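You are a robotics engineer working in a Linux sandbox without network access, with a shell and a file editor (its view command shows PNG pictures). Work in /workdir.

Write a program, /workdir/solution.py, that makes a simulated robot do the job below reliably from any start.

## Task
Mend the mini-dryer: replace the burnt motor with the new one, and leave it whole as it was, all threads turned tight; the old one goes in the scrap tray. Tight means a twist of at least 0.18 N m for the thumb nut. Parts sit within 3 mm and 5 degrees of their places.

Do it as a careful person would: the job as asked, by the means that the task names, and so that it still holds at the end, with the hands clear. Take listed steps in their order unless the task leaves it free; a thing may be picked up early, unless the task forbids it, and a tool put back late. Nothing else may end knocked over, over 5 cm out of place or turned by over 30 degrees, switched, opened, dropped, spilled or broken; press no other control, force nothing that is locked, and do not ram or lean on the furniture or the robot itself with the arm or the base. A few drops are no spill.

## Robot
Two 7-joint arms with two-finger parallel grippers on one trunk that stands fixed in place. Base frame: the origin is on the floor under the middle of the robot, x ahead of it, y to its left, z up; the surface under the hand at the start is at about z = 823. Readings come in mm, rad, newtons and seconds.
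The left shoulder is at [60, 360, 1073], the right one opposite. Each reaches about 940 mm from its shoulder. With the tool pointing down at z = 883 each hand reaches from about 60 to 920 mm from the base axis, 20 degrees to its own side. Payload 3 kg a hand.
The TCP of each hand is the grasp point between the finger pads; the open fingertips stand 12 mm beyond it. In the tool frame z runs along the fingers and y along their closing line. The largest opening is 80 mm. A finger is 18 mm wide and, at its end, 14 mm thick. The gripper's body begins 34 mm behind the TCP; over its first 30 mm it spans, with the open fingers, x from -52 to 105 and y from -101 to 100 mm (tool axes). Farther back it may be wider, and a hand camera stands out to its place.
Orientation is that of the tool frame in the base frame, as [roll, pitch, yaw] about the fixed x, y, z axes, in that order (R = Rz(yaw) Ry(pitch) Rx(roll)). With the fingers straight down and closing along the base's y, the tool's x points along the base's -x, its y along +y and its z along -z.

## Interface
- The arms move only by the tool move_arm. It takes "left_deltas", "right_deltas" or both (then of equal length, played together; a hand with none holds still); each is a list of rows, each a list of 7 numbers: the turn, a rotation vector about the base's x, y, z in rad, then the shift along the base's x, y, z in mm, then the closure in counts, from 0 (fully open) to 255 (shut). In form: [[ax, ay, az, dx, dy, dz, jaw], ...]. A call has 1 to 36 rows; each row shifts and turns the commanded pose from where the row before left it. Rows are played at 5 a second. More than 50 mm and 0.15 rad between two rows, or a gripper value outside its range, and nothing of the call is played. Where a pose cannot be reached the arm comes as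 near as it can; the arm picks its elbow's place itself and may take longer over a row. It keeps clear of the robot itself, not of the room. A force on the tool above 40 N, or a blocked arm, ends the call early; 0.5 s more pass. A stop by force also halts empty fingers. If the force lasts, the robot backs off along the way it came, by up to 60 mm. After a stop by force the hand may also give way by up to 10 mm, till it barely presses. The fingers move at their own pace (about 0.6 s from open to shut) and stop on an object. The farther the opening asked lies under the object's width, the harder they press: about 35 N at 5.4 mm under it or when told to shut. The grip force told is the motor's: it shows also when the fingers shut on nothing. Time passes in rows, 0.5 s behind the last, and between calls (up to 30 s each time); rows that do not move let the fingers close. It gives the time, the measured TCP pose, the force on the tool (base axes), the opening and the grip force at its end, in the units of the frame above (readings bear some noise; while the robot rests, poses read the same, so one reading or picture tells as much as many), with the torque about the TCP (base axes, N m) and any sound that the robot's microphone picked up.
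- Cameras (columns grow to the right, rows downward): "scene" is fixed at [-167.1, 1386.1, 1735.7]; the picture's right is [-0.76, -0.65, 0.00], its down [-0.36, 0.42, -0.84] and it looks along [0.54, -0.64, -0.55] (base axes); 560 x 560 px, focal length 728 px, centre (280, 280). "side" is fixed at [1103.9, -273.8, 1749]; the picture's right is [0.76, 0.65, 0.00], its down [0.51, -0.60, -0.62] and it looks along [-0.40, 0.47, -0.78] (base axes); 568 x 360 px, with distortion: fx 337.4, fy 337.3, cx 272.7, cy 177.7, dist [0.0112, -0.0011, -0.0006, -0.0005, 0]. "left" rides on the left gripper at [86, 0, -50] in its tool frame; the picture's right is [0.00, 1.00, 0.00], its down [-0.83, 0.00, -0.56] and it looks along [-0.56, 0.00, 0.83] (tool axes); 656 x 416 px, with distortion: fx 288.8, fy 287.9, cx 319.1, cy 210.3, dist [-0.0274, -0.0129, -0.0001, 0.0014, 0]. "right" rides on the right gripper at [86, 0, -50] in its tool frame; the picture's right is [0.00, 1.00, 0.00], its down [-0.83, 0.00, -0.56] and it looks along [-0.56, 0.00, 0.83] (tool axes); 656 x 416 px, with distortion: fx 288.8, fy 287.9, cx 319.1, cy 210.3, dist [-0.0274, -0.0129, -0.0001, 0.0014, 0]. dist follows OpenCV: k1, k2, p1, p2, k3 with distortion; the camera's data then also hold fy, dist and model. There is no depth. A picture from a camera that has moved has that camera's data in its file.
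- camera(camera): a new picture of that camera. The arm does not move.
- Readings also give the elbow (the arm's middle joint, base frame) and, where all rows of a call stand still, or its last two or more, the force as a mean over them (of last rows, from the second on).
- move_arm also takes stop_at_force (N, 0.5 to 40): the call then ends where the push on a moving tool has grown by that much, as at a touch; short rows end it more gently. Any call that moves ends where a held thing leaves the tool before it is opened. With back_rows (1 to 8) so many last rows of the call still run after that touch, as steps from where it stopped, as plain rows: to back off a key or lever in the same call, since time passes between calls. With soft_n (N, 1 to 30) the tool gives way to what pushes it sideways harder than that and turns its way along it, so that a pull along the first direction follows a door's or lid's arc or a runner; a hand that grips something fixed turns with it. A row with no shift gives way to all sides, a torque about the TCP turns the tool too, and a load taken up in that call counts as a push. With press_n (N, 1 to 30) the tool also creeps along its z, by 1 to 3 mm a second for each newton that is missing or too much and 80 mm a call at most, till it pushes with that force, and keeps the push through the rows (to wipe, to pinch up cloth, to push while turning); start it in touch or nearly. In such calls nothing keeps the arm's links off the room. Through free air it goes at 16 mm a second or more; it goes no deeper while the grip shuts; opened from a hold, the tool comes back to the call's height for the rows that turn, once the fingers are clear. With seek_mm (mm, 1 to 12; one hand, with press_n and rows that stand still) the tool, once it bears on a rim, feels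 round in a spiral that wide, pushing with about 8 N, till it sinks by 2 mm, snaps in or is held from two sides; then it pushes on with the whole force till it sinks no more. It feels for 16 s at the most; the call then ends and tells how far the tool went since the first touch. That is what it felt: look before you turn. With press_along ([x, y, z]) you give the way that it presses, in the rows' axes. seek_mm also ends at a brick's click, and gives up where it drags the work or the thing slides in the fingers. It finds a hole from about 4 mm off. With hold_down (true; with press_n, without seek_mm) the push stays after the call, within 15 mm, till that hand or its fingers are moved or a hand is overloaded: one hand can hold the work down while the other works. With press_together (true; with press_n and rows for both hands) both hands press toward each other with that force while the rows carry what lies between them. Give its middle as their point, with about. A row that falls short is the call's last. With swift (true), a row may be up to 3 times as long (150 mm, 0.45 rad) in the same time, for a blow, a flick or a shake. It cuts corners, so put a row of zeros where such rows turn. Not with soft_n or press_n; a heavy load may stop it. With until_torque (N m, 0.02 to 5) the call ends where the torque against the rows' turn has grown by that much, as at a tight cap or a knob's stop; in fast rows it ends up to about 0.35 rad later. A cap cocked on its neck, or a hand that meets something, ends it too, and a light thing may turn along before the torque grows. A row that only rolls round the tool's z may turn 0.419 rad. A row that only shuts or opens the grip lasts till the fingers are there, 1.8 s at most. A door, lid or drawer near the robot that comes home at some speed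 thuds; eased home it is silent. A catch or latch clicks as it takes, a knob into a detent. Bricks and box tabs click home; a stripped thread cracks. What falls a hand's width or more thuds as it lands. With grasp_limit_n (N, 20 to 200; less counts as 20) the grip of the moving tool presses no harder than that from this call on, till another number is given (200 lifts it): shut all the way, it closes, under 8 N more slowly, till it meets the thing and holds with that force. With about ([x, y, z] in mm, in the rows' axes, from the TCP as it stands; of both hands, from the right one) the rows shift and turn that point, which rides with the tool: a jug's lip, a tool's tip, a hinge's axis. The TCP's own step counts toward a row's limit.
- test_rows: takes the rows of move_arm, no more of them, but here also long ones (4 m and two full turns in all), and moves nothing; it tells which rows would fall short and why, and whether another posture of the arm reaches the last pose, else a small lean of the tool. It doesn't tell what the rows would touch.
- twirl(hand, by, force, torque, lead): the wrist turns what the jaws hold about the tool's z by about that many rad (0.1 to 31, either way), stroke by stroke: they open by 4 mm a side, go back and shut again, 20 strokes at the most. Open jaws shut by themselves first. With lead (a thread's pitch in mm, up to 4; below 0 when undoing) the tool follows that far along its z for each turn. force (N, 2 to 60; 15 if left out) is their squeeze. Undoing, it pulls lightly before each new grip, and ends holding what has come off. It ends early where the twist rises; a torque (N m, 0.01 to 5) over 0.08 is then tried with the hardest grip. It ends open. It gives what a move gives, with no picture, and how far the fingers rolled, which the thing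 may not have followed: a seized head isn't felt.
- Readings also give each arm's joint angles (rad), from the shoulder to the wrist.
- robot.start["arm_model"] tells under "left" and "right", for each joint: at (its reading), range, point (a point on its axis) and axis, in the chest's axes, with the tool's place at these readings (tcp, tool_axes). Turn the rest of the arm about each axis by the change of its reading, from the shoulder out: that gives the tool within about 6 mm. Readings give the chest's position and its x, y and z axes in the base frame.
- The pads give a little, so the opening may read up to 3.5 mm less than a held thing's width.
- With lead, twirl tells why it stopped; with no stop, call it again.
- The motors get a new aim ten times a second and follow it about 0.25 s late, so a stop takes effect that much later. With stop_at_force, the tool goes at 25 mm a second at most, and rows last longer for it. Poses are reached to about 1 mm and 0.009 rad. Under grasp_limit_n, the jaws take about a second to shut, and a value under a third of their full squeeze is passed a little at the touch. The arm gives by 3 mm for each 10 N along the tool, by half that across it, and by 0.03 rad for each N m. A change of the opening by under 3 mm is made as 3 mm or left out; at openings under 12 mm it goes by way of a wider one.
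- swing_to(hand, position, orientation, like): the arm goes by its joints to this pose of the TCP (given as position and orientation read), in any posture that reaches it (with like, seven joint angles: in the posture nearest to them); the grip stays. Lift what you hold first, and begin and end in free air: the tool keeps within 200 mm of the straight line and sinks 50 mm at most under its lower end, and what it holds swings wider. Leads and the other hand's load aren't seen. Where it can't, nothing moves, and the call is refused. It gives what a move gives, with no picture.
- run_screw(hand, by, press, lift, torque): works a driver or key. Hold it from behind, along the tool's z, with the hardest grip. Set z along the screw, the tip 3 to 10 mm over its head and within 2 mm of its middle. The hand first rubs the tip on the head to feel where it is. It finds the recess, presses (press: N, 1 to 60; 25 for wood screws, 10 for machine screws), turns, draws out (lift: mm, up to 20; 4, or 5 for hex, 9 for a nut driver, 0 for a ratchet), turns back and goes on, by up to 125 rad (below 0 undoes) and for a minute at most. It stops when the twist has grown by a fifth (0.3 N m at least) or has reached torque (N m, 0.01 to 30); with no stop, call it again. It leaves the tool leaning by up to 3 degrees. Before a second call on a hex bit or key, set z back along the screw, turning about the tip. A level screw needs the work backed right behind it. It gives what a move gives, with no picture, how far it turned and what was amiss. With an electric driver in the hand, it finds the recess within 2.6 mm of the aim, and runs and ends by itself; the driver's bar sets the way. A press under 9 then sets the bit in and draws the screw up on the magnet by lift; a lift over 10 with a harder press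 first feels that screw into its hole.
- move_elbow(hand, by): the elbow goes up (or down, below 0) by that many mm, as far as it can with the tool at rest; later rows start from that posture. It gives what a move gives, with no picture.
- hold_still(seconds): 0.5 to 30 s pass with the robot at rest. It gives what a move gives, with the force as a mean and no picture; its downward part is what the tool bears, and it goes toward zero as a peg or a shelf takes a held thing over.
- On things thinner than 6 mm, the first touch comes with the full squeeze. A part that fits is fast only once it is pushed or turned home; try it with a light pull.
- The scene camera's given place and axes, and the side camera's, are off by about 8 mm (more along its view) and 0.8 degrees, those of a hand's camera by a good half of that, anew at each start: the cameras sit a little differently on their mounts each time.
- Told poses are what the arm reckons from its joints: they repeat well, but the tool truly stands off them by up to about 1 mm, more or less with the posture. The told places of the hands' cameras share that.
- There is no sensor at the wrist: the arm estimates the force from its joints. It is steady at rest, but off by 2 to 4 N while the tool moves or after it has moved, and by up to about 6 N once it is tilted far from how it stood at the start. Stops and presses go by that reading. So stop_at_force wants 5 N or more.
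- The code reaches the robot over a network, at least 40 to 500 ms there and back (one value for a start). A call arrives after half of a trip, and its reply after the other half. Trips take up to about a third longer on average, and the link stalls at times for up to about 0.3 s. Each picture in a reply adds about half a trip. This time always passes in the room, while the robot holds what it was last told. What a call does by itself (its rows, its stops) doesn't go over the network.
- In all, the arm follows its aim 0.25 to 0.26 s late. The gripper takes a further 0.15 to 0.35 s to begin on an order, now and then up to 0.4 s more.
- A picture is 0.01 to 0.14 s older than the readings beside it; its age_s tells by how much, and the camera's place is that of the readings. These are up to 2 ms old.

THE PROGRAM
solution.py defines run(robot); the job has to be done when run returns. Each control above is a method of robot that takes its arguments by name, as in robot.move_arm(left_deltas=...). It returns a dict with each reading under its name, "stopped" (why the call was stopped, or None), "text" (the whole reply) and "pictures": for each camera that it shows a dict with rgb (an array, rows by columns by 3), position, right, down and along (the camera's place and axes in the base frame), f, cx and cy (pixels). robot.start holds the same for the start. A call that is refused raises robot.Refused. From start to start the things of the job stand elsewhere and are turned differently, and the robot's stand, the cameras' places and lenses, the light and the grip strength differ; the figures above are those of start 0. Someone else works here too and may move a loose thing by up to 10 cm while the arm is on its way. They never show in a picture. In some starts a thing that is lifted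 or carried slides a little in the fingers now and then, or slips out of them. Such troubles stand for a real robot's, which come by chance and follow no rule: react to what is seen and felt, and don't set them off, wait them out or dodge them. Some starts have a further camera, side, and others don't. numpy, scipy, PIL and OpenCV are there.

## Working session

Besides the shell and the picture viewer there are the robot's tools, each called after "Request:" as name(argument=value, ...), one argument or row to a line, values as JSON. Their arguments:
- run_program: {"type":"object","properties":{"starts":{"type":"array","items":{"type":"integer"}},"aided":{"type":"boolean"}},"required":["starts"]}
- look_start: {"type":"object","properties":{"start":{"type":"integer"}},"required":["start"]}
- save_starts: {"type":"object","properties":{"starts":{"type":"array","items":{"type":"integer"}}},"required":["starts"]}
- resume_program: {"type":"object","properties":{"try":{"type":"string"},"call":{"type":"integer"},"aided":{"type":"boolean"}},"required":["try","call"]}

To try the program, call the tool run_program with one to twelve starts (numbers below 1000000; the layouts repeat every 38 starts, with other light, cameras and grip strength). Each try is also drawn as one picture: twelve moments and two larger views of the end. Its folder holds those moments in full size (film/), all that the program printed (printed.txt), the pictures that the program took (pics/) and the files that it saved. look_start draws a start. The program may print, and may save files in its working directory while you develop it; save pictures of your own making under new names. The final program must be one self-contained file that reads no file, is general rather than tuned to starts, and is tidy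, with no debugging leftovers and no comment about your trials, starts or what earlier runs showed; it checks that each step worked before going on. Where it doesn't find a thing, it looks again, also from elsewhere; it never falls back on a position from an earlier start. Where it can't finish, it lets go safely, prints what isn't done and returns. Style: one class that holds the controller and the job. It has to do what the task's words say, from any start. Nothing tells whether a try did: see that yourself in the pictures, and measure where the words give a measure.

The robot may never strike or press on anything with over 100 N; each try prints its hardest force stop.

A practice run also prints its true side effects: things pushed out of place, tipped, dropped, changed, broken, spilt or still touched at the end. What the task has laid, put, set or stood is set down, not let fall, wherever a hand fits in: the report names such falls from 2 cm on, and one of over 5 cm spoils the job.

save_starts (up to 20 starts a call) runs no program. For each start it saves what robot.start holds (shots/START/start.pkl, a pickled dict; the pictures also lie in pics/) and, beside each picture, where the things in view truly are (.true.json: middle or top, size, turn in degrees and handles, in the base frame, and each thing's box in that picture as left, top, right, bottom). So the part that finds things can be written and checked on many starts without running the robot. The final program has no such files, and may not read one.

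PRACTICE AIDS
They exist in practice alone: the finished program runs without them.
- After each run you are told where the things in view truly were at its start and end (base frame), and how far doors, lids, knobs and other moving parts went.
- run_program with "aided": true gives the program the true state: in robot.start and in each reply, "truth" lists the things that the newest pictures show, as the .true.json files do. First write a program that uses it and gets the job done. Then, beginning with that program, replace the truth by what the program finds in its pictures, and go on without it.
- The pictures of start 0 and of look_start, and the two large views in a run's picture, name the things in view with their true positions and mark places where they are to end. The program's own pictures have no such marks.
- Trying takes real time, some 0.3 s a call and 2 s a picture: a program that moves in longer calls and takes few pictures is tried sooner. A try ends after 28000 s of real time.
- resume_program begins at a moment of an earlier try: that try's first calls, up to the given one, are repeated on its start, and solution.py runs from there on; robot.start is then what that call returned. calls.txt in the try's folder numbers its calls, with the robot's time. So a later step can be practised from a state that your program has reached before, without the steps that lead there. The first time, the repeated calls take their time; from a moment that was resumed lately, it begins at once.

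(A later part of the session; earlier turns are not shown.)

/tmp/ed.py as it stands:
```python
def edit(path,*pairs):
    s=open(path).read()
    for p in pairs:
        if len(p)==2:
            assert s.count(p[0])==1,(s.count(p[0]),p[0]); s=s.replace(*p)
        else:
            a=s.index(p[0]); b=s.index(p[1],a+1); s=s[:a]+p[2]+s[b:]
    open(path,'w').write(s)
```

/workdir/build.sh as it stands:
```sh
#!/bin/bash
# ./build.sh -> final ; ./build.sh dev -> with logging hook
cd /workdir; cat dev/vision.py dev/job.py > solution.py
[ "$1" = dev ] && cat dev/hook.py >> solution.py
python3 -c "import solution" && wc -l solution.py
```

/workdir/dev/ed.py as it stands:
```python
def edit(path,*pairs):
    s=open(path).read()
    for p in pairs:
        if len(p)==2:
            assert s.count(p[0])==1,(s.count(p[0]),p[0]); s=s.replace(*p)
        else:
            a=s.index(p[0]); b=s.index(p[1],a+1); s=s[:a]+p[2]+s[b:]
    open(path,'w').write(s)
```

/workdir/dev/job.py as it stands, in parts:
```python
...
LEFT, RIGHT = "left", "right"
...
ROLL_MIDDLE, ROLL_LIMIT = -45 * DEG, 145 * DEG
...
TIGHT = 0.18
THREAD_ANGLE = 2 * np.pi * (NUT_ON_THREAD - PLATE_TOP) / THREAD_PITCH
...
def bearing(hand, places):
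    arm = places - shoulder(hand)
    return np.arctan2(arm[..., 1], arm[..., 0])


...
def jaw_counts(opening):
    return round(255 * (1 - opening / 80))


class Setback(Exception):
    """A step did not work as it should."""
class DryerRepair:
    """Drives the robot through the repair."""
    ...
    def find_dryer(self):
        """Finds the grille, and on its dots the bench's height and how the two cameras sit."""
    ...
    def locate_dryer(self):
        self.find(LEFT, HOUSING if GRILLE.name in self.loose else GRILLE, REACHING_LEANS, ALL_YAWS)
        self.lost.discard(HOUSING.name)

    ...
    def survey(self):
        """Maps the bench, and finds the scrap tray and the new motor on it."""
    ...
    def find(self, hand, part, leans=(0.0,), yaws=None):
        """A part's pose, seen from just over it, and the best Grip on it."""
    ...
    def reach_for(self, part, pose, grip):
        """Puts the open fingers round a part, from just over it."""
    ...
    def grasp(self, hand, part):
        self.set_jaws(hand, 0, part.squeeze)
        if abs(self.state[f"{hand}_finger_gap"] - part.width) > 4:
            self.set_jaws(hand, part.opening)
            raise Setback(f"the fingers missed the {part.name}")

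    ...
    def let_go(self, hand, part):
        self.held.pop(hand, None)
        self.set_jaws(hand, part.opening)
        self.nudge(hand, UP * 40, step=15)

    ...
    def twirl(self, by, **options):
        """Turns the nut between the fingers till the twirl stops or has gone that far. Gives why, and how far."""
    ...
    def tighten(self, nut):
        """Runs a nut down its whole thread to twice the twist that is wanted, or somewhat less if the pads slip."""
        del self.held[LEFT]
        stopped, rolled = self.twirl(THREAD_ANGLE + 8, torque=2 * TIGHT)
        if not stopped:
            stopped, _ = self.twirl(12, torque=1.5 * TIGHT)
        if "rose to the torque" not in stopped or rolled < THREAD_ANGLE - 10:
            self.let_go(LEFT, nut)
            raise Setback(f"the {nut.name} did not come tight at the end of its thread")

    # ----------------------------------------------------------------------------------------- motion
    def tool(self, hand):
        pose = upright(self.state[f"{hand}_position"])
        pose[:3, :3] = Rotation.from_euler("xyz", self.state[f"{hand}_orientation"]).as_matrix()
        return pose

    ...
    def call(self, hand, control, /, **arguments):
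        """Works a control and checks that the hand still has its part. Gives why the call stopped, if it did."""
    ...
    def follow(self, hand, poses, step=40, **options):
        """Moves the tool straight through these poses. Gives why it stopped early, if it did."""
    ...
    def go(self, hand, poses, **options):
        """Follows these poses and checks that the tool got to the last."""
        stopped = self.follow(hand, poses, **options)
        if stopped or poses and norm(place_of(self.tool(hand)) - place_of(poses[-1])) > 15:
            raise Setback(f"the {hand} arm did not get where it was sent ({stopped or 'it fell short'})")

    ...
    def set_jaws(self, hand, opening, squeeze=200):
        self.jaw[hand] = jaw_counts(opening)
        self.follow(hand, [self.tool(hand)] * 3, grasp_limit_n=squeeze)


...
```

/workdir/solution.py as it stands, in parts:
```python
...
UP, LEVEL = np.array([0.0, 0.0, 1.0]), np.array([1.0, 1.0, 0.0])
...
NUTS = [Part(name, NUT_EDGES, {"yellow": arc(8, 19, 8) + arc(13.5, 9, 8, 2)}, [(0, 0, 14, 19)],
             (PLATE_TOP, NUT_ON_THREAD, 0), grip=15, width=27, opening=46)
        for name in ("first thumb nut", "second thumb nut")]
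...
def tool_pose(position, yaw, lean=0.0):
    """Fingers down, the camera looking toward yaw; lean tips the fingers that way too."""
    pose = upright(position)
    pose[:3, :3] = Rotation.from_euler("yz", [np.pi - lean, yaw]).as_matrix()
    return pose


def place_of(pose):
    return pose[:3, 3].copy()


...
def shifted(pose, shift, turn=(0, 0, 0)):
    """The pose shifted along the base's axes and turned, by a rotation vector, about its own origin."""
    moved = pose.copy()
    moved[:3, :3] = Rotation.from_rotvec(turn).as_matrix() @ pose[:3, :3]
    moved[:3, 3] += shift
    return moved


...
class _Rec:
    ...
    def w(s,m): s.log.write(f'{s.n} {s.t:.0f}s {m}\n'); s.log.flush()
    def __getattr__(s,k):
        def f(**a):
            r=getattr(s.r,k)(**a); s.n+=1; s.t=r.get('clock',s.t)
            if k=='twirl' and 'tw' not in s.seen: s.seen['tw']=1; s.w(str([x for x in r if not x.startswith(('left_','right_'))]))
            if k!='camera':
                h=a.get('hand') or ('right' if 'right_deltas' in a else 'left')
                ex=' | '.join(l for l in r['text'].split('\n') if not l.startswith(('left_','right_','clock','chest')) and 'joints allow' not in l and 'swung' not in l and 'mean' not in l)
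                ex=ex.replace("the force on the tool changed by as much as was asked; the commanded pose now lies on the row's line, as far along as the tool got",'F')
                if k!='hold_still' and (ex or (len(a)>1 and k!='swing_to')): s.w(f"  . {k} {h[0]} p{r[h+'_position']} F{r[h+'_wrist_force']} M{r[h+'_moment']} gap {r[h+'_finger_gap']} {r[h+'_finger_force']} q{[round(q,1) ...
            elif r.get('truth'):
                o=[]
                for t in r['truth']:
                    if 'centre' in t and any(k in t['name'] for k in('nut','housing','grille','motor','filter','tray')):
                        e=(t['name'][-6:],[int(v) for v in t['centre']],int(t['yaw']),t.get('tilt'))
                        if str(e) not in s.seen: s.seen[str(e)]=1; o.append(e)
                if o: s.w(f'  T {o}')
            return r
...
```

```bash
cd /workdir && for d in runs/019_start*; do echo $d; grep "twirl" $d/log.txt | cut -c1-330; done | head -150
```

```text
runs/019_start77
136 331s   . twirl l p[728.8, 239.0, 946.1] F[2.3, -1.6, -0.4] M[-0.01, 0.15, -0.07] gap 41.6 0.0 q[0.5, 0.6, -0.4, 1.6, 0.3, 1.0, 2.0] fingers rolled: -17.977 | strokes: 6
137 394s   . twirl l p[729.1, 239.6, 947.5] F[-1.5, 1.0, 1.5] M[-0.07, -0.14, -0.1] gap 41.6 0.1 q[0.5, 0.5, -0.3, 1.7, 0.2, 1.0, 2.1] fingers rolled: -12.566 | strokes: 5
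138 441s   . twirl l p[729.4, 239.7, 953.0] F[-1.7, 0.4, 0.2] M[-0.05, -0.03, -0.1] gap 26.5 16.7 q[0.4, 0.5, -0.3, 1.6, 0.1, 1.0, 1.8] fingers rolled: -9.076 | strokes: 4 | stopped: it has come off its thread and is still held
138 441s twirl(-52.70) -> (it has come off its thread and is still held,39.62)
159 563s   . twirl l p[755.1, 94.0, 946.4] F[1.3, -1.2, 1.4] M[0.05, 0.09, -0.01] gap 41.8 0.0 q[0.6, 0.8, -0.4, 1.3, 0.3, 1.2, 1.9] fingers rolled: -14.504 | strokes: 6
160 626s   . twirl l p[755.1, 92.8, 947.8] F[-0.6, 0.7, 0.3] M[-0.2, -0.02, 0.01] gap 41.6 0.1 q[0.5, 0.8, -0.2, 1.3, 0.2, 1.1, 1.8] fingers rolled: -12.392 | strokes: 5
161 687s   . twirl l p[755.0, 93.0, 954.9] F[-1.0, 0.2, -0.1] M[-0.02, -0.03, 0.05] gap 26.5 16.8 q[0.5, 0.7, -0.2, 1.3, 0.2, 1.1, 1.8] fingers rolled: -12.566 | strokes: 5 | stopped: it has come off its thread and is still held
161 687s twirl(-52.70) -> (it has come off its thread and is still held,39.46)
431 1503s   . twirl l p[728.9, 238.8, 947.2] F[1.2, -0.1, 1.6] M[0.02, 0.06, -0.17] gap 41.8 0.1 q[-0.2, 0.6, 0.5, 1.7, -0.3, 1.0, -3.1] fingers rolled: 16.581 | strokes: 6
432 1567s   . twirl l p[729.5, 239.1, 944.3] F[0.6, 1.0, 1.5] M[-0.2, 0.03, 0.15] gap 41.6 0.0 q[-0.4, 0.6, 0.6, 1.6, -0.4, 1.0, -3.4] fingers rolled: 16.057 | strokes: 6
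433 1613s   . twirl l p[729.3, 238.9, 944.2] F[-0.1, 0.6, 0.3] M[-0.08, -0.1, -0.16] gap 41.0 0.0 q[-0.1, 0.6, 0.3, 1.7, -0.2, 1.0, -1.6] fingers rolled: 4.974 | strokes: 5 | stopped: the twist at the wrist rose to the torque asked for
433 1613s twirl(45.70) -> (the twist at the wrist rose to the torque asked for,37.61)
458 1744s   . twirl l p[754.7, 92.7, 946.5] F[-1.5, 0.3, 0.4] M[-0.13, -0.09, 0.09] gap 41.4 0.0 q[-0.1, 0.8, 0.6, 1.3, -0.5, 1.2, -3.3] fingers rolled: 20.944 | strokes: 7
459 1808s   . twirl l p[753.6, 93.0, 943.6] F[0.3, -0.6, 1.2] M[0.0, -0.02, -0.21] gap 41.4 0.0 q[-0.1, 0.8, 0.6, 1.3, -0.5, 1.2, -3.3] fingers rolled: 15.708 | strokes: 6
460 1863s   . twirl l p[752.7, 92.6, 945.9] F[-0.5, 0.6, 2.4] M[-0.14, -0.18, 0.02] gap 0.0 24.7 q[0.1, 0.8, 0.4, 1.3, -0.3, 1.1, -2.1] fingers rolled: 6.562 | strokes: 5 | stopped: the grip shut on nothing
460 1863s twirl(45.70) -> (the grip shut on nothing,43.21)
501 2024s   . twirl l p[730.8, 83.4, 946.8] F[-1.6, 0.0, 1.0] M[0.04, -0.23, -0.06] gap 42.7 0.1 q[0.7, 0.7, -0.4, 1.4, 0.3, 1.1, 1.9] fingers rolled: -15.289 | strokes: 6
502 2087s   . twirl l p[731.1, 81.3, 948.8] F[-0.8, -0.8, 1.4] M[0.1, -0.19, -0.1] gap 41.6 0.0 q[0.6, 0.7, -0.2, 1.4, 0.2, 1.1, 1.8] fingers rolled: -12.392 | strokes: 5
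503 2148s   . twirl l p[729.9, 79.2, 954.8] F[-1.6, 0.5, 0.3] M[-0.02, -0.39, -0.15] gap 26.6 17.1 q[0.5, 0.7, -0.2, 1.4, 0.1, 1.1, 1.8] fingers rolled: -12.566 | strokes: 5 | stopped: it has come off its thread and is still held
503 2148s twirl(-52.70) -> (it has come off its thread and is still held,40.25)
513 2235s   . twirl l p[732.0, 77.1, 947.1] F[-1.0, 0.8, -0.2] M[-0.13, -0.26, 0.08] gap 41.8 0.1 q[-0.1, 0.8, 0.7, 1.4, -0.5, 1.1, -3.4] fingers rolled: 21.118 | strokes: 7
514 2301s   . twirl l p[729.8, 76.9, 944.6] F[-1.1, 0.2, 1.1] M[0.09, -0.2, -0.03] gap 41.6 0.1 q[-0.1, 0.8, 0.7, 1.4, -0.5, 1.1, -3.5] fingers rolled: 15.708 | strokes: 6
515 2332s   . twirl l p[728.8, 74.7, 945.8] F[0.0, -0.3, 1.2] M[-0.08, -0.16, 0.02] gap 0.0 32.3 q[0.0, 0.7, 0.5, 1.4, -0.4, 1.1, -2.4] fingers rolled: 2.356 | strokes: 2 | stopped: the grip shut on nothing
515 2332s twirl(45.70) -> (the grip shut on nothing,39.18)
556 2508s   . twirl l p[705.4, 71.5, 946.0] F[1.2, 0.3, 2.0] M[-0.07, 0.0, 0.03] gap 42.7 0.0 q[0.7, 0.6, -0.3, 1.5, 0.2, 1.1, 1.9] fingers rolled: -17.82 | strokes: 7
557 2571s   . twirl l p[705.1, 71.3, 947.8] F[0.2, -0.5, 1.3] M[0.09, 0.06, -0.1] gap 42.7 0.1 q[0.6, 0.6, -0.2, 1.5, 0.1, 1.0, 1.8] fingers rolled: -12.392 | strokes: 5
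558 2617s   . twirl l p[704.9, 71.3, 953.7] F[-0.6, -0.3, -0.7] M[0.01, -0.12, -0.15] gap 27.5 20.7 q[0.6, 0.6, -0.2, 1.5, 0.1, 1.0, 1.8] fingers rolled: -9.425 | strokes: 4 | stopped: it has come off its thread and is still held
558 2617s twirl(-52.70) -> (it has come off its thread and is still held,39.64)
568 2703s   . twirl l p[704.5, 71.3, 945.3] F[-0.7, -0.3, 1.2] M[-0.08, -0.1, -0.03] gap 42.7 0.0 q[-0.1, 0.7, 0.7, 1.5, -0.5, 1.1, -3.4] fingers rolled: 21.118 | strokes: 7
569 2768s   . twirl l p[704.0, 71.5, 944.0] F[-1.1, -0.9, 0.7] M[-0.04, 0.04, -0.16] gap 42.7 0.0 q[-0.1, 0.7, 0.7, 1.5, -0.5, 1.1, -3.4] fingers rolled: 15.708 | strokes: 6
570 2794s   . twirl l p[704.1, 70.7, 943.9] F[0.3, 0.6, 0.7] M[0.04, -0.04, 0.06] gap 43.2 0.1 q[0.2, 0.6, 0.3, 1.5, -0.3, 1.0, -1.3] fingers rolled: 1.065 | strokes: 3 | stopped: the twist at the wrist rose to the torque asked for
570 2794s twirl(45.70) -> (the twist at the wrist rose to the torque asked for,37.89)
runs/019_start79
137 307s   . twirl l p[682.7, 271.9, 951.7] F[-1.5, -2.3, 0.4] M[0.28, -0.23, -0.04] gap 41.6 0.1 q[0.4, 0.4, -0.3, 1.9, 0.1, 0.9, 2.1] fingers rolled: -17.977 | strokes: 6
138 370s   . twirl l p[682.2, 272.4, 954.5] F[0.6, -1.3, -0.8] M[0.23, -0.11, -0.1] gap 41.4 0.0 q[0.3, 0.4, -0.2, 1.9, 0.1, 0.9, 1.7] fingers rolled: -12.217 | strokes: 5
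139 416s   . twirl l p[680.6, 272.6, 961.4] F[0.2, -3.0, -0.8] M[0.5, -0.18, -0.15] gap 26.5 17.8 q[0.3, 0.4, -0.2, 1.9, 0.1, 0.9, 1.8] fingers rolled: -9.425 | strokes: 4 | stopped: it has come off its thread and is still held
139 416s twirl(-52.70) -> (it has come off its thread and is still held,39.62)
154 539s   . twirl l p[684.2, 125.0, 952.6] F[-1.9, -3.2, -1.4] M[0.48, -0.26, -0.1] gap 41.4 0.0 q[0.6, 0.5, -0.3, 1.7, 0.2, 1.0, 2.1] fingers rolled: -17.82 | strokes: 7
155 602s   . twirl l p[684.3, 123.2, 954.5] F[-0.9, -3.5, -0.1] M[0.64, 0.02, -0.1] gap 41.6 0.0 q[0.5, 0.5, -0.2, 1.7, 0.1, 1.0, 1.8] fingers rolled: -12.217 | strokes: 5
156 648s   . twirl l p[684.7, 124.4, 961.1] F[-0.9, -1.3, -0.9] M[0.2, -0.17, -0.37] gap 26.7 19.0 q[0.5, 0.5, -0.2, 1.7, 0.1, 1.0, 1.8] fingers rolled: -9.425 | strokes: 4 | stopped: it has come off its thread and is still held
156 648s twirl(-52.70) -> (it has come off its thread and is still held,39.46)
319 1132s   . twirl l p[680.6, 271.6, 953.0] F[-0.7, -2.3, -1.2] M[0.69, -0.1, -0.1] gap 41.4 0.0 q[-0.2, 0.4, 0.4, 1.9, -0.2, 0.9, -3.2] fingers rolled: 16.057 | strokes: 6
320 1195s   . twirl l p[680.8, 274.5, 951.1] F[-2.2, -3.7, 1.5] M[0.56, -0.3, 0.11] gap 41.6 0.1 q[-0.5, 0.5, 0.7, 1.9, -0.4, 0.9, -3.6] fingers rolled: 16.232 | strokes: 6
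321 1258s   . twirl l p[680.6, 274.2, 951.4] F[-1.9, -2.4, -0.3] M[0.57, -0.26, -0.2] gap 42.1 0.1 q[-0.1, 0.4, 0.2, 1.9, -0.1, 0.9, -1.1] fingers rolled: 9.791 | strokes: 6 | stopped: the twist at the wrist rose to the torque asked for
321 1258s twirl(45.70) -> (the twist at the wrist rose to the torque asked for,42.08)
346 1373s   . twirl l p[680.0, 126.2, 952.3] F[-1.2, -2.9, 0.2] M[0.44, -0.13, 0.0] gap 41.6 0.0 q[-0.2, 0.5, 0.6, 1.7, -0.4, 1.0, -3.3] fingers rolled: 16.93 | strokes: 6
347 1436s   . twirl l p[679.4, 125.1, 950.5] F[-1.5, -2.8, 0.7] M[0.35, 0.03, -0.06] gap 41.6 0.1 q[-0.3, 0.6, 0.7, 1.7, -0.5, 1.0, -3.6] fingers rolled: 16.057 | strokes: 6
348 1484s   . twirl l p[677.8, 125.0, 949.7] F[-2.7, -3.1, -1.0] M[0.44, -0.17, -0.04] gap 41.4 0.2 q[0.1, 0.5, 0.3, 1.7, -0.2, 0.9, -0.9] fingers rolled: 6.545 | strokes: 5 | stopped: the twist at the wrist rose to the torque asked for
348 1484s twirl(45.70) -> (the twist at the wrist rose to the torque asked for,39.53)
runs/019_start81
134 260s   . twirl l p[689.4, 291.6, 951.3] F[0.1, -0.2, -0.8] M[0.01, 0.02, -0.04] gap 42.7 0.0 q[0.4, 0.4, -0.3, 1.9, 0.2, 0.9, 2.1] fingers rolled: -17.802 | strokes: 6
135 336s   . twirl l p[689.1, 292.6, 954.4] F[0.9, 0.6, -1.5] M[0.02, -0.04, 0.01] gap 41.6 0.1 q[0.3, 0.4, -0.2, 1.9, 0.1, 0.9, 1.8] fingers rolled: -15.359 | strokes: 6
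136 368s   . twirl l p[688.9, 292.4, 961.2] F[-0.6, 0.4, -1.7] M[0.01, -0.11, -0.17] gap 26.6 17.9 q[0.3, 0.4, -0.2, 1.9, 0.1, 0.9, 1.8] fingers rolled: -6.283 | strokes: 3 | stopped: it has come off its thread and is still held
136 368s twirl(-52.70) -> (it has come off its thread and is still held,39.44)
151 470s   . twirl l p[775.4, 170.4, 951.3] F[-0.9, 1.0, -1.2] M[-0.14, 0.07, -0.16] gap 42.4 0.0 q[0.5, 0.7, -0.3, 1.3, 0.2, 1.1, 2.0] fingers rolled: -17.802 | strokes: 6
152 546s   . twirl l p[775.3, 170.3, 954.3] F[-1.8, 2.1, -1.2] M[-0.18, -0.17, -0.02] gap 42.3 0.1 q[0.4, 0.7, -0.3, 1.3, 0.2, 1.1, 1.8] fingers rolled: -15.533 | strokes: 6
153 578s   . twirl l p[775.5, 170.7, 959.9] F[-1.3, -0.8, -1.6] M[0.08, -0.16, 0.0] gap 27.3 17.2 q[0.4, 0.7, -0.2, 1.3, 0.2, 1.1, 1.8] fingers rolled: -6.283 | strokes: 3 | stopped: it has come off its thread and is still held
153 578s twirl(-52.70) -> (it has come off its thread and is still held,39.62)
322 1028s   . twirl l p[688.7, 291.7, 953.4] F[-1.1, 0.2, 0.0] M[-0.03, -0.05, 0.01] gap 42.1 0.0 q[-0.4, 0.4, 0.5, 1.9, -0.3, 0.9, -3.3] fingers rolled: 16.93 | strokes: 6
323 1092s   . twirl l p[687.9, 292.1, 950.3] F[0.3, 1.4, 0.1] M[-0.19, 0.06, -0.05] gap 42.6 0.1 q[-0.4, 0.5, 0.6, 1.9, -0.3, 0.9, -3.6] fingers rolled: 16.057 | strokes: 6
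324 1138s   . twirl l p[687.8, 291.9, 949.7] F[-2.1, 1.5, -0.4] M[-0.23, -0.12, -0.08] gap 41.2 0.1 q[-0.2, 0.4, 0.4, 1.9, -0.2, 0.9, -2.2] fingers rolled: 5.341 | strokes: 5 | stopped: the twist at the wrist rose to the torque asked for
324 1138s twirl(45.70) -> (the twist at the wrist rose to the torque asked for,38.33)
351 1257s   . twirl l p[774.4, 171.5, 952.5] F[-2.0, 1.4, -0.9] M[-0.17, -0.19, -0.12] gap 42.1 0.1 q[-0.2, 0.8, 0.6, 1.3, -0.5, 1.2, -3.4] fingers rolled: 20.595 | strokes: 7
352 1320s   . twirl l p[774.4, 171.0, 949.9] F[-0.7, 0.4, -0.5] M[-0.1, -0.07, 0.04] gap 42.0 0.0 q[-0.2, 0.8, 0.6, 1.3, -0.5, 1.2, -3.4] fingers rolled: 15.708 | strokes: 6
353 1347s   . twirl l p[773.8, 170.3, 949.6] F[-1.2, 1.4, -1.0] M[-0.21, -0.17, -0.08] gap 42.7 0.1 q[0.0, 0.8, 0.4, 1.3, -0.3, 1.1, -1.9] fingers rolled: 1.885 | strokes: 3 | stopped: the twist at the wrist rose to the torque asked for
353 1347s twirl(45.70) -> (the twist at the wrist rose to the torque asked for,38.19)
runs/019_start82
140 278s   . twirl l p[727.6, 109.5, 956.8] F[-0.9, -0.1, -1.1] M[0.06, -0.13, -0.16] gap 42.5 0.0 q[0.6, 0.6, -0.3, 1.5, 0.2, 1.1, 1.9] fingers rolled: -17.628 | strokes: 6
141 354s   . twirl l p[727.5, 110.0, 959.8] F[-0.1, -0.5, 1.0] M[0.0, 0.11, -0.13] gap 41.4 0.2 q[0.5, 0.6, -0.2, 1.5, 0.1, 1.1, 1.8] fingers rolled: -15.533 | strokes: 6
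142 386s   . twirl l p[727.1, 110.1, 966.5] F[-0.4, 1.4, -0.2] M[-0.15, -0.11, -0.13] gap 26.6 17.7 q[0.5, 0.6, -0.2, 1.5, 0.1, 1.1, 1.8] fingers rolled: -6.283 | strokes: 3 | stopped: it has come off its thread and is still held
142 386s twirl(-52.70) -> (it has come off its thread and is still held,39.44)
157 490s   . twirl l p[674.6, -27.5, 958.6] F[0.1, -0.1, 1.5] M[0.13, 0.08, -0.07] gap 42.2 0.0 q[0.7, 0.7, -0.2, 1.4, 0.2, 1.1, 1.9] fingers rolled: -17.628 | strokes: 6
158 566s   . twirl l p[674.3, -27.9, 961.6] F[-1.5, 1.1, 0.3] M[-0.05, -0.06, -0.19] gap 42.5 0.1 q[0.7, 0.7, -0.2, 1.4, 0.1, 1.1, 1.9] fingers rolled: -15.708 | strokes: 6
159 598s   . twirl l p[674.4, -27.8, 967.8] F[1.5, -0.5, 0.8] M[0.14, 0.11, -0.06] gap 26.6 18.3 q[0.7, 0.7, -0.1, 1.4, 0.1, 1.1, 1.7] fingers rolled: -6.109 | strokes: 3 | stopped: it has come off its thread and is still held
159 598s twirl(-52.70) -> (it has come off its thread and is still held,39.45)
323 1065s   . twirl l p[727.5, 110.6, 956.9] F[-0.4, -0.4, 0.1] M[0.02, 0.1, -0.19] gap 41.8 0.1 q[-0.2, 0.7, 0.7, 1.5, -0.5, 1.1, -3.4] fingers rolled: 18.675 | strokes: 7
324 1128s   . twirl l p[727.1, 111.0, 953.2] F[-0.2, 1.5, 0.6] M[0.04, 0.12, 0.05] gap 41.8 0.1 q[-0.2, 0.7, 0.7, 1.5, -0.5, 1.1, -3.4] fingers rolled: 15.708 | strokes: 6
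325 1165s   . twirl l p[726.8, 111.3, 953.1] F[-0.8, 1.1, -1.1] M[0.04, -0.09, 0.04] gap 41.8 0.0 q[0.1, 0.6, 0.3, 1.5, -0.2, 1.0, -1.0] fingers rolled: 3.648 | strokes: 4 | stopped: the twist at the wrist rose to the torque asked for
325 1165s twirl(45.70) -> (the twist at the wrist rose to the torque asked for,38.03)
350 1277s   . twirl l p[674.4, -27.2, 958.2] F[-0.2, 1.9, -1.4] M[-0.16, -0.04, -0.15] gap 41.4 0.0 q[0.1, 0.8, 0.6, 1.4, -0.5, 1.1, -3.2] fingers rolled: 16.057 | strokes: 6
351 1340s   . twirl l p[673.3, -27.3, 954.4] F[-0.9, 0.7, -0.5] M[-0.02, 0.0, -0.07] gap 41.4 0.0 q[0.1, 0.8, 0.7, 1.4, -0.5, 1.2, -3.4] fingers rolled: 15.882 | strokes: 6
352 1388s   . twirl l p[672.5, -27.8, 952.8] F[-1.5, 0.4, -0.5] M[-0.01, -0.09, -0.1] gap 41.1 0.1 q[0.4, 0.7, 0.2, 1.4, -0.2, 1.1, -0.5] fingers rolled: 6.336 | strokes: 5 | stopped: the twist at the wrist rose to the torque asked for
352 1388s twirl(45.70) -> (the twist at the wrist rose to the torque asked for,38.27)
runs/019_start83
135 275s   . twirl l p[648.3, 118.3, 956.3] F[0.6, -0.6, -1.2] M[-0.04, 0.26, -0.22] gap 42.1 0.0 q[0.6, 0.4, -0.2, 1.9, 0.1, 0.9, 2.1] fingers rolled: -17.802 | strokes: 6
136 351s   . twirl l p[648.2, 118.4, 959.2] F[-1.2, 0.4, 1.9] M[0.01, -0.18, 0.03] gap 42.1 0.0 q[0.5, 0.4, -0.1, 1.8, 0.0, 0.9, 1.8] fingers rolled: -15.359 | strokes: 6
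137 383s   . twirl l p[646.3, 118.9, 964.9] F[0.4, -0.4, -1.1] M[0.07, 0.14, -0.16] gap 27.0 16.7 q[0.5, 0.4, -0.1, 1.9, 0.0, 0.9, 1.8] fingers rolled: -6.283 | strokes: 3 | stopped: it has come off its thread and is still held
137 383s twirl(-52.70) -> (it has come off its thread and is still held,39.44)
152 490s   . twirl l p[748.3, 11.8, 955.4] F[1.0, 0.4, -0.7] M[-0.11, 0.38, -0.1] gap 41.4 0.1 q[0.6, 0.9, -0.2, 1.1, 0.2, 1.2, 1.8] fingers rolled: -17.628 | strokes: 6
153 554s   . twirl l p[747.8, 10.9, 957.3] F[0.5, 0.7, 0.7] M[-0.25, 0.31, 0.03] gap 41.4 0.1 q[0.6, 0.9, -0.2, 1.0, 0.2, 1.2, 1.8] fingers rolled: -12.566 | strokes: 5
154 600s   . twirl l p[747.9, 10.6, 964.0] F[0.6, 0.0, 1.4] M[-0.04, 0.45, -0.07] gap 26.6 16.8 q[0.6, 0.9, -0.2, 1.0, 0.1, 1.3, 1.8] fingers rolled: -9.425 | strokes: 4 | stopped: it has come off its thread and is still held
154 600s twirl(-52.70) -> (it has come off its thread and is still held,39.62)
332 1092s   . twirl l p[646.4, 117.9, 955.2] F[0.4, -0.4, 1.0] M[-0.09, 0.37, -0.26] gap 41.8 0.1 q[-0.1, 0.4, 0.6, 1.9, -0.3, 0.9, -3.3] fingers rolled: 15.882 | strokes: 6
333 1157s   . twirl l p[645.8, 119.0, 953.2] F[0.3, 0.2, 1.3] M[-0.09, 0.28, -0.16] gap 41.8 0.0 q[-0.2, 0.5, 0.7, 1.8, -0.4, 1.0, -3.5] fingers rolled: 16.057 | strokes: 6
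334 1194s   . twirl l p[646.0, 118.5, 952.2] F[-0.6, 1.5, -0.3] M[-0.03, 0.18, -0.09] gap 41.4 0.1 q[-0.1, 0.5, 0.6, 1.9, -0.3, 0.9, -2.6] fingers rolled: 5.445 | strokes: 4 | stopped: the twist at the wrist rose to the torque asked for
334 1194s twirl(45.70) -> (the twist at the wrist rose to the torque asked for,37.38)
364 1322s   . twirl l p[748.6, 10.6, 955.5] F[0.6, 1.2, 1.7] M[-0.17, 0.18, -0.13] gap 41.4 0.0 q[0.2, 0.9, 0.5, 1.0, -0.5, 1.3, -3.3] fingers rolled: 16.755 | strokes: 6
365 1385s   . twirl l p[749.0, 10.6, 953.4] F[-0.9, 0.9, 2.6] M[-0.04, 0.26, -0.03] gap 41.4 0.2 q[0.2, 0.9, 0.6, 1.0, -0.5, 1.3, -3.3] fingers rolled: 15.708 | strokes: 6
366 1422s   . twirl l p[749.3, 11.3, 952.7] F[-1.1, 0.3, -0.3] M[-0.19, 0.02, 0.01] gap 41.4 0.1 q[0.3, 0.9, 0.3, 1.1, -0.3, 1.2, -1.6] fingers rolled: 5.428 | strokes: 4 | stopped: the twist at the wrist rose to the torque asked for
366 1422s twirl(45.70) -> (the twist at the wrist rose to the torque asked for,37.89)
runs/019_start85
135 315s   . twirl l p[777.6, 133.5, 949.0] F[-0.5, -0.5, -0.8] M[0.08, -0.08, -0.19] gap 43.2 0.0 q[0.5, 0.8, -0.3, 1.2, 0.3, 1.1, 1.8] fingers rolled: -17.645 | strokes: 7
136 391s   . twirl l p[777.2, 133.6, 951.7] F[-0.7, -1.1, 0.0] M[-0.08, -0.02, 0.05] gap 42.8 0.0 q[0.5, 0.8, -0.3, 1.2, 0.2, 1.1, 1.9] fingers rolled: -15.708 | strokes: 6
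137 423s   . twirl l p[777.3, 133.3, 957.1] F[0.7, -0.8, -1.2] M[0.09, 0.1, -0.15] gap 26.8 18.7 q[0.5, 0.8, -0.2, 1.2, 0.2, 1.2, 1.7] fingers rolled: -6.109 | strokes: 3 | stopped: it has come off its thread and is still held
137 423s twirl(-52.70) -> (it has come off its thread and is still held,39.46)
152 533s   . twirl l p[743.8, -10.9, 948.3] F[0.3, -0.4, -0.7] M[-0.05, 0.12, -0.09] gap 41.6 0.0 q[0.6, 0.9, -0.2, 1.0, 0.2, 1.2, 1.8] fingers rolled: -17.628 | strokes: 6
153 609s   . twirl l p[743.9, -11.2, 951.1] F[0.0, -1.1, 0.2] M[-0.04, 0.05, 0.06] gap 41.6 0.1 q[0.6, 0.9, -0.2, 1.0, 0.1, 1.3, 1.8] fingers rolled: -15.708 | strokes: 6
154 641s   . twirl l p[744.6, -11.0, 957.2] F[-0.2, -1.4, -0.9] M[0.1, 0.12, 0.02] gap 26.4 18.0 q[0.6, 0.9, -0.2, 0.9, 0.1, 1.3, 1.8] fingers rolled: -6.283 | strokes: 3 | stopped: it has come off its thread and is still held
154 641s twirl(-52.70) -> (it has come off its thread and is still held,39.62)
334 1202s   . twirl l p[777.1, 133.9, 947.7] F[-0.3, -1.4, 0.4] M[0.07, 0.0, 0.06] gap 41.6 0.0 q[-0.1, 0.9, 0.6, 1.2, -0.5, 1.2, -3.4] fingers rolled: 20.944 | strokes: 7
335 1265s   . twirl l p[777.5, 133.8, 944.8] F[-0.2, -1.9, -0.8] M[0.17, 0.18, -0.1] gap 41.2 0.0 q[-0.1, 0.9, 0.6, 1.2, -0.5, 1.2, -3.4] fingers rolled: 15.708 | strokes: 6
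336 1330s   . twirl l p[778.0, 134.2, 944.3] F[0.2, -0.7, -0.4] M[-0.15, 0.05, 0.02] gap 40.8 0.0 q[-0.1, 0.9, 0.5, 1.2, -0.4, 1.2, -3.0] fingers rolled: 9.041 | strokes: 8
336 1330s twirl(45.70) -> (,45.69)
337 1356s   . twirl l p[777.4, 134.3, 944.2] F[-0.4, -0.8, 0.7] M[0.15, -0.05, -0.08] gap 41.6 0.1 q[0.3, 0.8, 0.0, 1.3, -0.0, 1.1, 0.0] fingers rolled: 0.908 | strokes: 2 | stopped: the twist at the wrist rose to the torque asked for
337 1356s twirl(12) -> (the twist at the wrist rose to the torque asked for,0.91)
362 1481s   . twirl l p[741.5, -10.2, 947.0] F[-0.2, -1.5, -1.1] M[0.05, -0.01, -0.22] gap 41.6 0.0 q[0.2, 1.0, 0.6, 1.0, -0.5, 1.3, -3.3] fingers rolled: 18.326 | strokes: 7
363 1544s   . twirl l p[741.1, -10.9, 944.0] F[-0.7, -1.6, -0.7] M[0.03, 0.03, 0.08] gap 41.2 0.0 q[0.2, 1.0, 0.6, 1.0, -0.5, 1.3, -3.3] fingers rolled: 15.708 | strokes: 6
364 1582s   . twirl l p[739.9, -10.8, 943.4] F[-0.1, -1.5, -1.1] M[0.02, 0.04, -0.01] gap 41.2 0.0 q[0.3, 0.9, 0.3, 1.0, -0.3, 1.2, -1.8] fingers rolled: 4.66 | strokes: 4 | stopped: the twist at the wrist rose to the torque asked for
364 1582s twirl(45.70) -> (the twist at the wrist rose to the torque asked for,38.69)
runs/019_start87
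136 294s   . twirl l p[730.8, 279.8, 949.6] F[-0.9, 0.1, 1.4] M[0.05, -0.17, -0.11] gap 41.6 0.1 q[0.5, 0.5, -0.4, 1.7, 0.3, 1.0, 2.1] fingers rolled: -17.82 | strokes: 7
137 357s   . twirl l p[726.1, 283.7, 951.7] F[0.1, 2.5, -1.1] M[-0.14, 0.02, -0.02] gap 42.1 0.0 q[0.4, 0.5, -0.3, 1.7, 0.2, 0.9, 1.8] fingers rolled: -12.217 | strokes: 5
138 404s   . twirl l p[725.1, 284.6, 958.8] F[-1.1, 2.4, -0.6] M[-0.13, -0.09, -0.16] gap 26.7 21.3 q[0.3, 0.5, -0.3, 1.7, 0.2, 0.9, 1.8] fingers rolled: -9.425 | strokes: 4 | stopped: it has come off its thread and is still held
138 404s twirl(-52.70) -> (it has come off its thread and is still held,39.46)
155 519s   . twirl l p[690.6, 140.3, 949.4] F[0.1, 3.2, 0.0] M[-0.24, 0.02, -0.06] gap 42.6 0.1 q[0.6, 0.5, -0.3, 1.7, 0.2, 1.0, 2.1] fingers rolled: -17.802 | strokes: 6
156 595s   . twirl l p[690.3, 140.4, 952.8] F[-0.6, 1.1, 1.1] M[-0.15, -0.08, 0.15] gap 42.6 0.0 q[0.5, 0.5, -0.2, 1.7, 0.1, 1.0, 2.1] fingers rolled: -15.708 | strokes: 6
157 627s   . twirl l p[690.7, 140.2, 959.1] F[0.4, 1.0, 0.9] M[-0.06, 0.09, -0.22] gap 27.6 16.7 q[0.5, 0.5, -0.2, 1.7, 0.1, 1.0, 1.7] fingers rolled: -5.934 | strokes: 3 | stopped: it has come off its thread and is still held
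157 627s twirl(-52.70) -> (it has come off its thread and is still held,39.44)
322 1110s   . twirl l p[726.2, 283.7, 948.9] F[-0.4, 1.9, 2.0] M[-0.24, -0.18, -0.06] gap 42.6 0.1 q[-0.3, 0.5, 0.5, 1.7, -0.3, 1.0, -3.2] fingers rolled: 17.104 | strokes: 6
323 1174s   . twirl l p[725.6, 283.9, 945.8] F[1.6, 3.5, 0.6] M[-0.36, 0.24, -0.01] gap 42.6 0.1 q[-0.4, 0.6, 0.6, 1.7, -0.4, 1.0, -3.5] fingers rolled: 16.057 | strokes: 6
324 1220s   . twirl l p[725.6, 284.4, 944.5] F[-0.6, 3.4, 2.2] M[-0.38, 0.0, -0.09] gap 43.2 0.1 q[-0.2, 0.5, 0.3, 1.7, -0.2, 1.0, -1.9] fingers rolled: 4.992 | strokes: 5 | stopped: the twist at the wrist rose to the torque asked for
324 1220s twirl(45.70) -> (the twist at the wrist rose to the torque asked for,38.15)
349 1332s   . twirl l p[689.3, 140.2, 948.6] F[-0.4, -0.3, 1.8] M[0.04, 0.02, 0.2] gap 42.6 0.0 q[-0.1, 0.6, 0.6, 1.7, -0.4, 1.0, -3.2] fingers rolled: 16.057 | strokes: 6
350 1396s   . twirl l p[688.7, 140.3, 947.3] F[-0.1, 2.1, 0.6] M[-0.1, -0.23, -0.06] gap 43.6 0.1 q[-0.3, 0.6, 0.7, 1.7, -0.5, 1.0, -3.5] fingers rolled: 16.057 | strokes: 6
351 1443s   . twirl l p[688.1, 139.4, 947.0] F[-0.7, 3.0, -0.1] M[-0.29, -0.14, -0.07] gap 42.5 0.1 q[0.0, 0.5, 0.4, 1.7, -0.2, 0.9, -1.5] fingers rolled: 5.445 | strokes: 5 | stopped: the twist at the wrist rose to the torque asked for
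351 1443s twirl(45.70) -> (the twist at the wrist rose to the torque asked for,37.56)
runs/019_start90
133 264s   . twirl l p[681.7, 142.0, 951.3] F[0.8, 2.4, -1.1] M[-0.02, -0.08, 0.09] gap 42.3 0.0 q[0.6, 0.5, -0.3, 1.8, 0.2, 0.9, 2.1] fingers rolled: -17.802 | strokes: 6
134 340s   . twirl l p[681.7, 142.9, 953.7] F[-1.0, 1.5, -2.5] M[-0.01, -0.13, -0.02] gap 42.3 0.1 q[0.5, 0.5, -0.2, 1.7, 0.1, 1.0, 2.1] fingers rolled: -15.708 | strokes: 6
135 371s   . twirl l p[681.0, 142.4, 960.4] F[-0.8, 1.7, -0.8] M[-0.05, -0.08, -0.14] gap 27.6 18.6 q[0.5, 0.4, -0.2, 1.7, 0.1, 1.0, 1.8] fingers rolled: -5.934 | strokes: 3 | stopped: it has come off its thread and is still held
135 371s twirl(-52.70) -> (it has come off its thread and is still held,39.44)
150 477s   . twirl l p[667.1, -4.8, 949.7] F[-0.1, 1.3, -1.4] M[0.0, 0.01, -0.05] gap 41.6 0.1 q[0.8, 0.6, -0.3, 1.5, 0.2, 1.0, 2.0] fingers rolled: -14.678 | strokes: 6
151 540s   . twirl l p[667.3, -4.8, 951.2] F[-2.1, 3.0, -2.0] M[-0.24, -0.19, -0.11] gap 41.6 0.0 q[0.7, 0.6, -0.2, 1.5, 0.1, 1.0, 1.9] fingers rolled: -12.392 | strokes: 5
152 600s   . twirl l p[667.6, -4.4, 958.9] F[-1.6, 1.2, -1.7] M[0.02, -0.13, -0.14] gap 26.6 17.9 q[0.6, 0.6, -0.1, 1.5, 0.1, 1.1, 1.7] fingers rolled: -12.392 | strokes: 5 | stopped: it has come off its thread and is still held
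152 600s twirl(-52.70) -> (it has come off its thread and is still held,39.46)
315 1067s   . twirl l p[680.9, 142.8, 950.3] F[1.2, 1.6, -0.3] M[0.02, 0.32, -0.07] gap 41.3 0.0 q[-0.2, 0.6, 0.7, 1.7, -0.4, 1.0, -3.5] fingers rolled: 19.024 | strokes: 7
316 1129s   . twirl l p[680.8, 142.8, 947.7] F[1.4, 1.9, -1.9] M[-0.08, 0.37, -0.19] gap 41.6 0.0 q[-0.3, 0.6, 0.7, 1.7, -0.5, 1.0, -3.5] fingers rolled: 15.708 | strokes: 6
317 1163s   . twirl l p[680.8, 143.2, 947.0] F[-0.4, 2.8, -1.7] M[-0.17, 0.05, -0.31] gap 41.3 0.1 q[0.1, 0.5, 0.2, 1.8, -0.1, 0.9, -0.8] fingers rolled: 3.211 | strokes: 4 | stopped: the twist at the wrist rose to the torque asked for
317 1163s twirl(45.70) -> (the twist at the wrist rose to the torque asked for,37.94)
```

```bash
cd /workdir && ls runs/019_start77 | grep -v '^job' ; cat runs/019_start77/printed.txt; tail -5 runs/019_start77/calls.txt; ls runs/019_start77/pics | tail -5; ls runs/019_start77/film; for d in runs/019_start9[2-5] runs/016* runs/017*; do echo $d; grep "twirl(45\|twirl(12" $d/log.txt | cut -c1-130; done
```

```text
calls.txt
film
film.png
log.txt
pics
printed.txt
solution.py
Setback: the fingers missed the burnt motor.
Setback: the second thumb nut did not come tight at the end of its thread.
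Setback: the second thumb nut did not come tight at the end of its thread.
The dryer is mended and the burnt motor is in the scrap tray.
calls 594 robot 2836s real 2741s
590 2826.2 s move_arm
591 2827.9 s hold_still
592 2828.6 s camera
593 2831.1 s move_arm
594 2836.0 s swing_to
644_left.png
649_left.json
649_left.png
654_left.json
654_left.png
00_0s.png
01_47s.png
02_85s.png
03_143s.png
04_206s.png
05_492s.png
06_808s.png
07_1178s.png
08_1379s.png
09_1863s.png
10_2301s.png
11_2836s.png
runs/019_start92
327 1274s twirl(45.70) -> (the twist at the wrist rose to the torque asked for,38.07)
356 1508s twirl(45.70) -> (the twist at the wrist rose to the torque asked for,38.03)
runs/019_start93
334 1302s twirl(45.70) -> (the twist at the wrist rose to the torque asked for,38.47)
364 1540s twirl(45.70) -> (the twist at the wrist rose to the torque asked for,37.79)
runs/019_start94
321 1275s twirl(45.70) -> (the twist at the wrist rose to the torque asked for,38.41)
352 1507s twirl(45.70) -> (the twist at the wrist rose to the torque asked for,38.22)
runs/019_start95
341 1185s twirl(45.70) -> (the twist at the wrist rose to the torque asked for,37.56)
440 1537s twirl(45.70) -> (the twist at the wrist rose to the torque asked for,40.40)
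runs/016_start40
329 1188s twirl(45.70) -> (the twist at the wrist rose to the torque asked for,40.14)
356 1416s twirl(45.70) -> (the twist at the wrist rose to the torque asked for,39.45)
runs/016_start46
406 1507s twirl(45.70) -> (the twist at the wrist rose to the torque asked for,38.00)
433 1730s twirl(45.70) -> (the twist at the wrist rose to the torque asked for,37.73)
runs/016_start68
407 1424s twirl(45.70) -> (the twist at the wrist rose to the torque asked for,38.31)
434 1651s twirl(45.70) -> (the twist at the wrist rose to the torque asked for,39.08)
runs/016_start69
437 1482s twirl(45.70) -> (the twist at the wrist rose to the torque asked for,37.93)
464 1708s twirl(45.70) -> (the twist at the wrist rose to the torque asked for,37.77)
runs/017_start38
runs/017_start48
runs/017_start50
462 1529s twirl(45.70) -> (the twist at the wrist rose to the torque asked for,38.99)
523 1819s twirl(45.70) -> (the twist at the wrist rose to the torque asked for,38.19)
runs/017_start51
371 1449s twirl(45.70) -> (the twist at the wrist rose to the torque asked for,37.68)
404 1695s twirl(45.70) -> (the twist at the wrist rose to the torque asked for,39.36)
runs/017_start53
434 1447s twirl(45.70) -> (the twist at the wrist rose to the torque asked for,37.70)
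468 1673s twirl(45.70) -> (the twist at the wrist rose to the torque asked for,37.56)
runs/017_start60
runs/017_start61
394 1417s twirl(45.70) -> (the twist at the wrist rose to the torque asked for,37.87)
466 1710s twirl(45.70) -> (the twist at the wrist rose to the torque asked for,37.86)
runs/017_start73
356 1283s twirl(45.70) -> (the twist at the wrist rose to the torque asked for,37.37)
383 1509s twirl(45.70) -> (the twist at the wrist rose to the torque asked for,37.56)
```

```bash
cd /workdir && python3 - <<'E'
import json,glob
f=sorted(glob.glob('runs/019_start77/pics/*.json'))
print(f[-3:])
import pickle
f=sorted(glob.glob('shots/0/pics/*.true.json'))
print(open(f[0]).read()[:3000])
E
for d in runs/019_start*; do echo $d; grep -o "('ousing', \[[^]]*\], [-0-9]*" $d/log.txt | sed -n '1p;$p' | tr '\n' ' '; echo; done
```

```text
['runs/019_start77/pics/644_left.json', 'runs/019_start77/pics/649_left.json', 'runs/019_start77/pics/654_left.json']
{"time_s": 0.0, "things": [{"name": "dryer housing", "centre": [685.0, 132.0, 888.0], "size": [235.0, 122.0, 130.0], "yaw": -47.0, "tilt": 0, "foot_top_z": [823.0, 953.0], "box": [133, 111, 231, 256]}, {"name": "new motor", "centre": [703.0, 469.0, 867.0], "size": [53.0, 53.0, 72.0], "yaw": -123.0, "tilt": 0, "foot_top_z": [831.0, 903.0], "box": [387, 173, 428, 216]}, {"name": "intake grille", "centre": [709.0, 110.0, 946.0], "size": [172.0, 118.0, 37.0], "yaw": -47.0, "tilt": 0, "foot_top_z": [928.0, 965.0], "box": [122, 188, 209, 259]}, {"name": "thumb nut", "centre": [658.0, 164.0, 949.0], "size": [28.0, 28.0, 19.0], "yaw": -47.0, "tilt": 0, "foot_top_z": [940.0, 959.0], "box": [179, 190, 205, 214]}, {"name": "thumb nut", "centre": [759.0, 56.0, 949.0], "size": [28.0, 28.0, 19.0], "yaw": -47.0, "tilt": 0, "foot_top_z":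 [940.0, 959.0], "box": [125, 250, 148, 271]}, {"name": "scrap tray", "top": [709.0, -148.0, 827.0], "size": [134.0, 134.0], "yaw": -91.0}, {"name": "scrap tray", "centre": [709.0, -148.0, 838.0], "size": [140.0, 140.0, 30.0], "yaw": -91.0, "tilt": 0, "foot_top_z": [823.0, 853.0], "box": [-12, 151, 104, 230]}, {"name": "magenta tub", "centre": [755.0, -313.0, 900.0], "size": [140.0, 140.0, 155.0], "yaw": -88.0, "tilt": 0, "foot_top_z": [823.0, 978.0], "box": [-41, 184, 21, 294]}, {"name": "dog toothbrush", "centre": [633.0, -423.0, 905.0], "size": [26.0, 12.0, 159.0], "yaw": -101.0, "tilt": 16, "foot_top_z": [826.0, 983.0]}, {"name": "clear jar", "centre": [642.0, -427.0, 909.0], "size": [104.0, 99.0, 172.0], "yaw": -98.0, "tilt": 0, "foot_top_z": [823.0, 995.0]}, {"name": "spare part board", "centre": [703.0, 469.0, 829.0], "size": [110.0, 110.0, 12.0], "yaw": -123.0, "tilt": 0, "foot_top_z": [823.0, 835.0], "box": [358, 142, 450, 223]}]}
runs/019_start77
('ousing', [735, 198, 876], -80 ('ousing', [730, 175, 876], -105 
runs/019_start79
('ousing', [681, 231, 881], -89 ('ousing', [678, 232, 881], -91 
runs/019_start81
('ousing', [712, 257, 881], -55 ('ousing', [711, 256, 881], -54 
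runs/019_start82
('ousing', [711, 72, 886], -111 ('ousing', [710, 72, 886], -112 
runs/019_start83
('ousing', [674, 85, 885], -49 ('ousing', [673, 86, 885], -46 
runs/019_start85
('ousing', [766, 93, 878], -103 ('ousing', [766, 92, 878], -105 
runs/019_start87
('ousing', [718, 240, 879], -105 ('ousing', [714, 243, 879], -105 
runs/019_start90
('ousing', [675, 101, 879], -96 ('ousing', [674, 100, 879], -95 
runs/019_start92
('ousing', [641, 104, 881], -84 ('ousing', [639, 106, 881], -86 
runs/019_start93
('ousing', [754, 207, 878], -95 ('ousing', [753, 207, 878], -96 
runs/019_start94
('ousing', [705, 93, 877], -104 ('ousing', [703, 90, 877], -105 
runs/019_start95
('ousing', [731, 286, 879], -92 ('ousing', [731, 276, 879], -98 
```

```bash
cd /workdir && cp dev/job.py dev/job_019.py && python3 - <<'E'
exec(open('/workdir/dev/ed.py').read())
edit('dev/job.py',
('''        """Runs a nut down its whole thread to twice the twist that is wanted, or somewhat less if the pads slip."""
        del self.held[LEFT]
        stopped, rolled = self.twirl(THREAD_ANGLE + 8, torque=2 * TIGHT)
        if not stopped:
            stopped, _ = self.twirl(12, torque=1.5 * TIGHT)
        if "rose to the torque" not in stopped or rolled < THREAD_ANGLE - 10:
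            self.let_go(LEFT, nut)
            raise Setback(f"the {nut.name} did not come tight at the end of its thread")
''','''        """Twirls a nut nearly to the end of its thread, and turns it home in slow strokes."""
        del self.held[LEFT]
        _, rolled = self.twirl(THREAD_ANGLE - 1.2, torque=1.5 * TIGHT)
        if rolled < THREAD_ANGLE - 10 or not any(self.stroke(nut) > 1.5 * TIGHT for _ in range(12)):
            self.let_go(LEFT, nut)
            raise Setback(f"the {nut.name} did not come tight at the end of its thread")

    def stroke(self, nut):
        """Turns a nut on, to just past where it resists. Gives the twist that goes when the fingers then open."""
        def turn_on(rows, **options):
            self.follow(LEFT, [shifted(self.tool(LEFT), 0, -0.04 * (row + 1) * UP) for row in range(rows)], **options)

        def twist():
            self.call(LEFT, "hold_still", seconds=1)
            return self.state["left_moment"][2]

        place = place_of(self.tool(LEFT))
        self.jaw[LEFT] = jaw_counts(nut.opening)
        self.go(LEFT, [tool_pose(place, bearing(LEFT, place) + ROLL_MIDDLE)])
        self.grasp(LEFT, nut)
        turn_on(36, until_torque=1.3 * TIGHT)
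        turn_on(1)
        loaded = twist()
        self.set_jaws(LEFT, nut.opening)
        return loaded - twist()
'''))
E
cat > dev/exp_tight.py <<'E'

def _run(self):
    self.find_dryer(); self.survey()
    for nut in NUTS:
        self.reach_for(nut,*self.find(LEFT,nut))
        for trial,sq in enumerate((200,200,26,26)):
            _,r=self.twirl(-4.0-trial)
            self.twirl(r-1.2,torque=0.27)
            res=[]
            for k in range(8):
                t=self.stroke(nut._replace(squeeze=sq)); res.append(round(t,2)); self.robot.w(f'STROKE {t:.2f}')
                if t>0.27: break
            print(nut.name,sq,res)
        self.let_go(LEFT,nut)
    self.locate_dryer()
DryerRepair.run=_run
E
./build.sh dev && sed -i "s/if k!='hold_still' and (ex/if (k!='hold_still' or a['seconds']==1) and (ex or k=='hold_still'/" solution.py && cat dev/exp_tight.py >> solution.py && python3 -c "import solution"
```

```text
1499 solution.py
```

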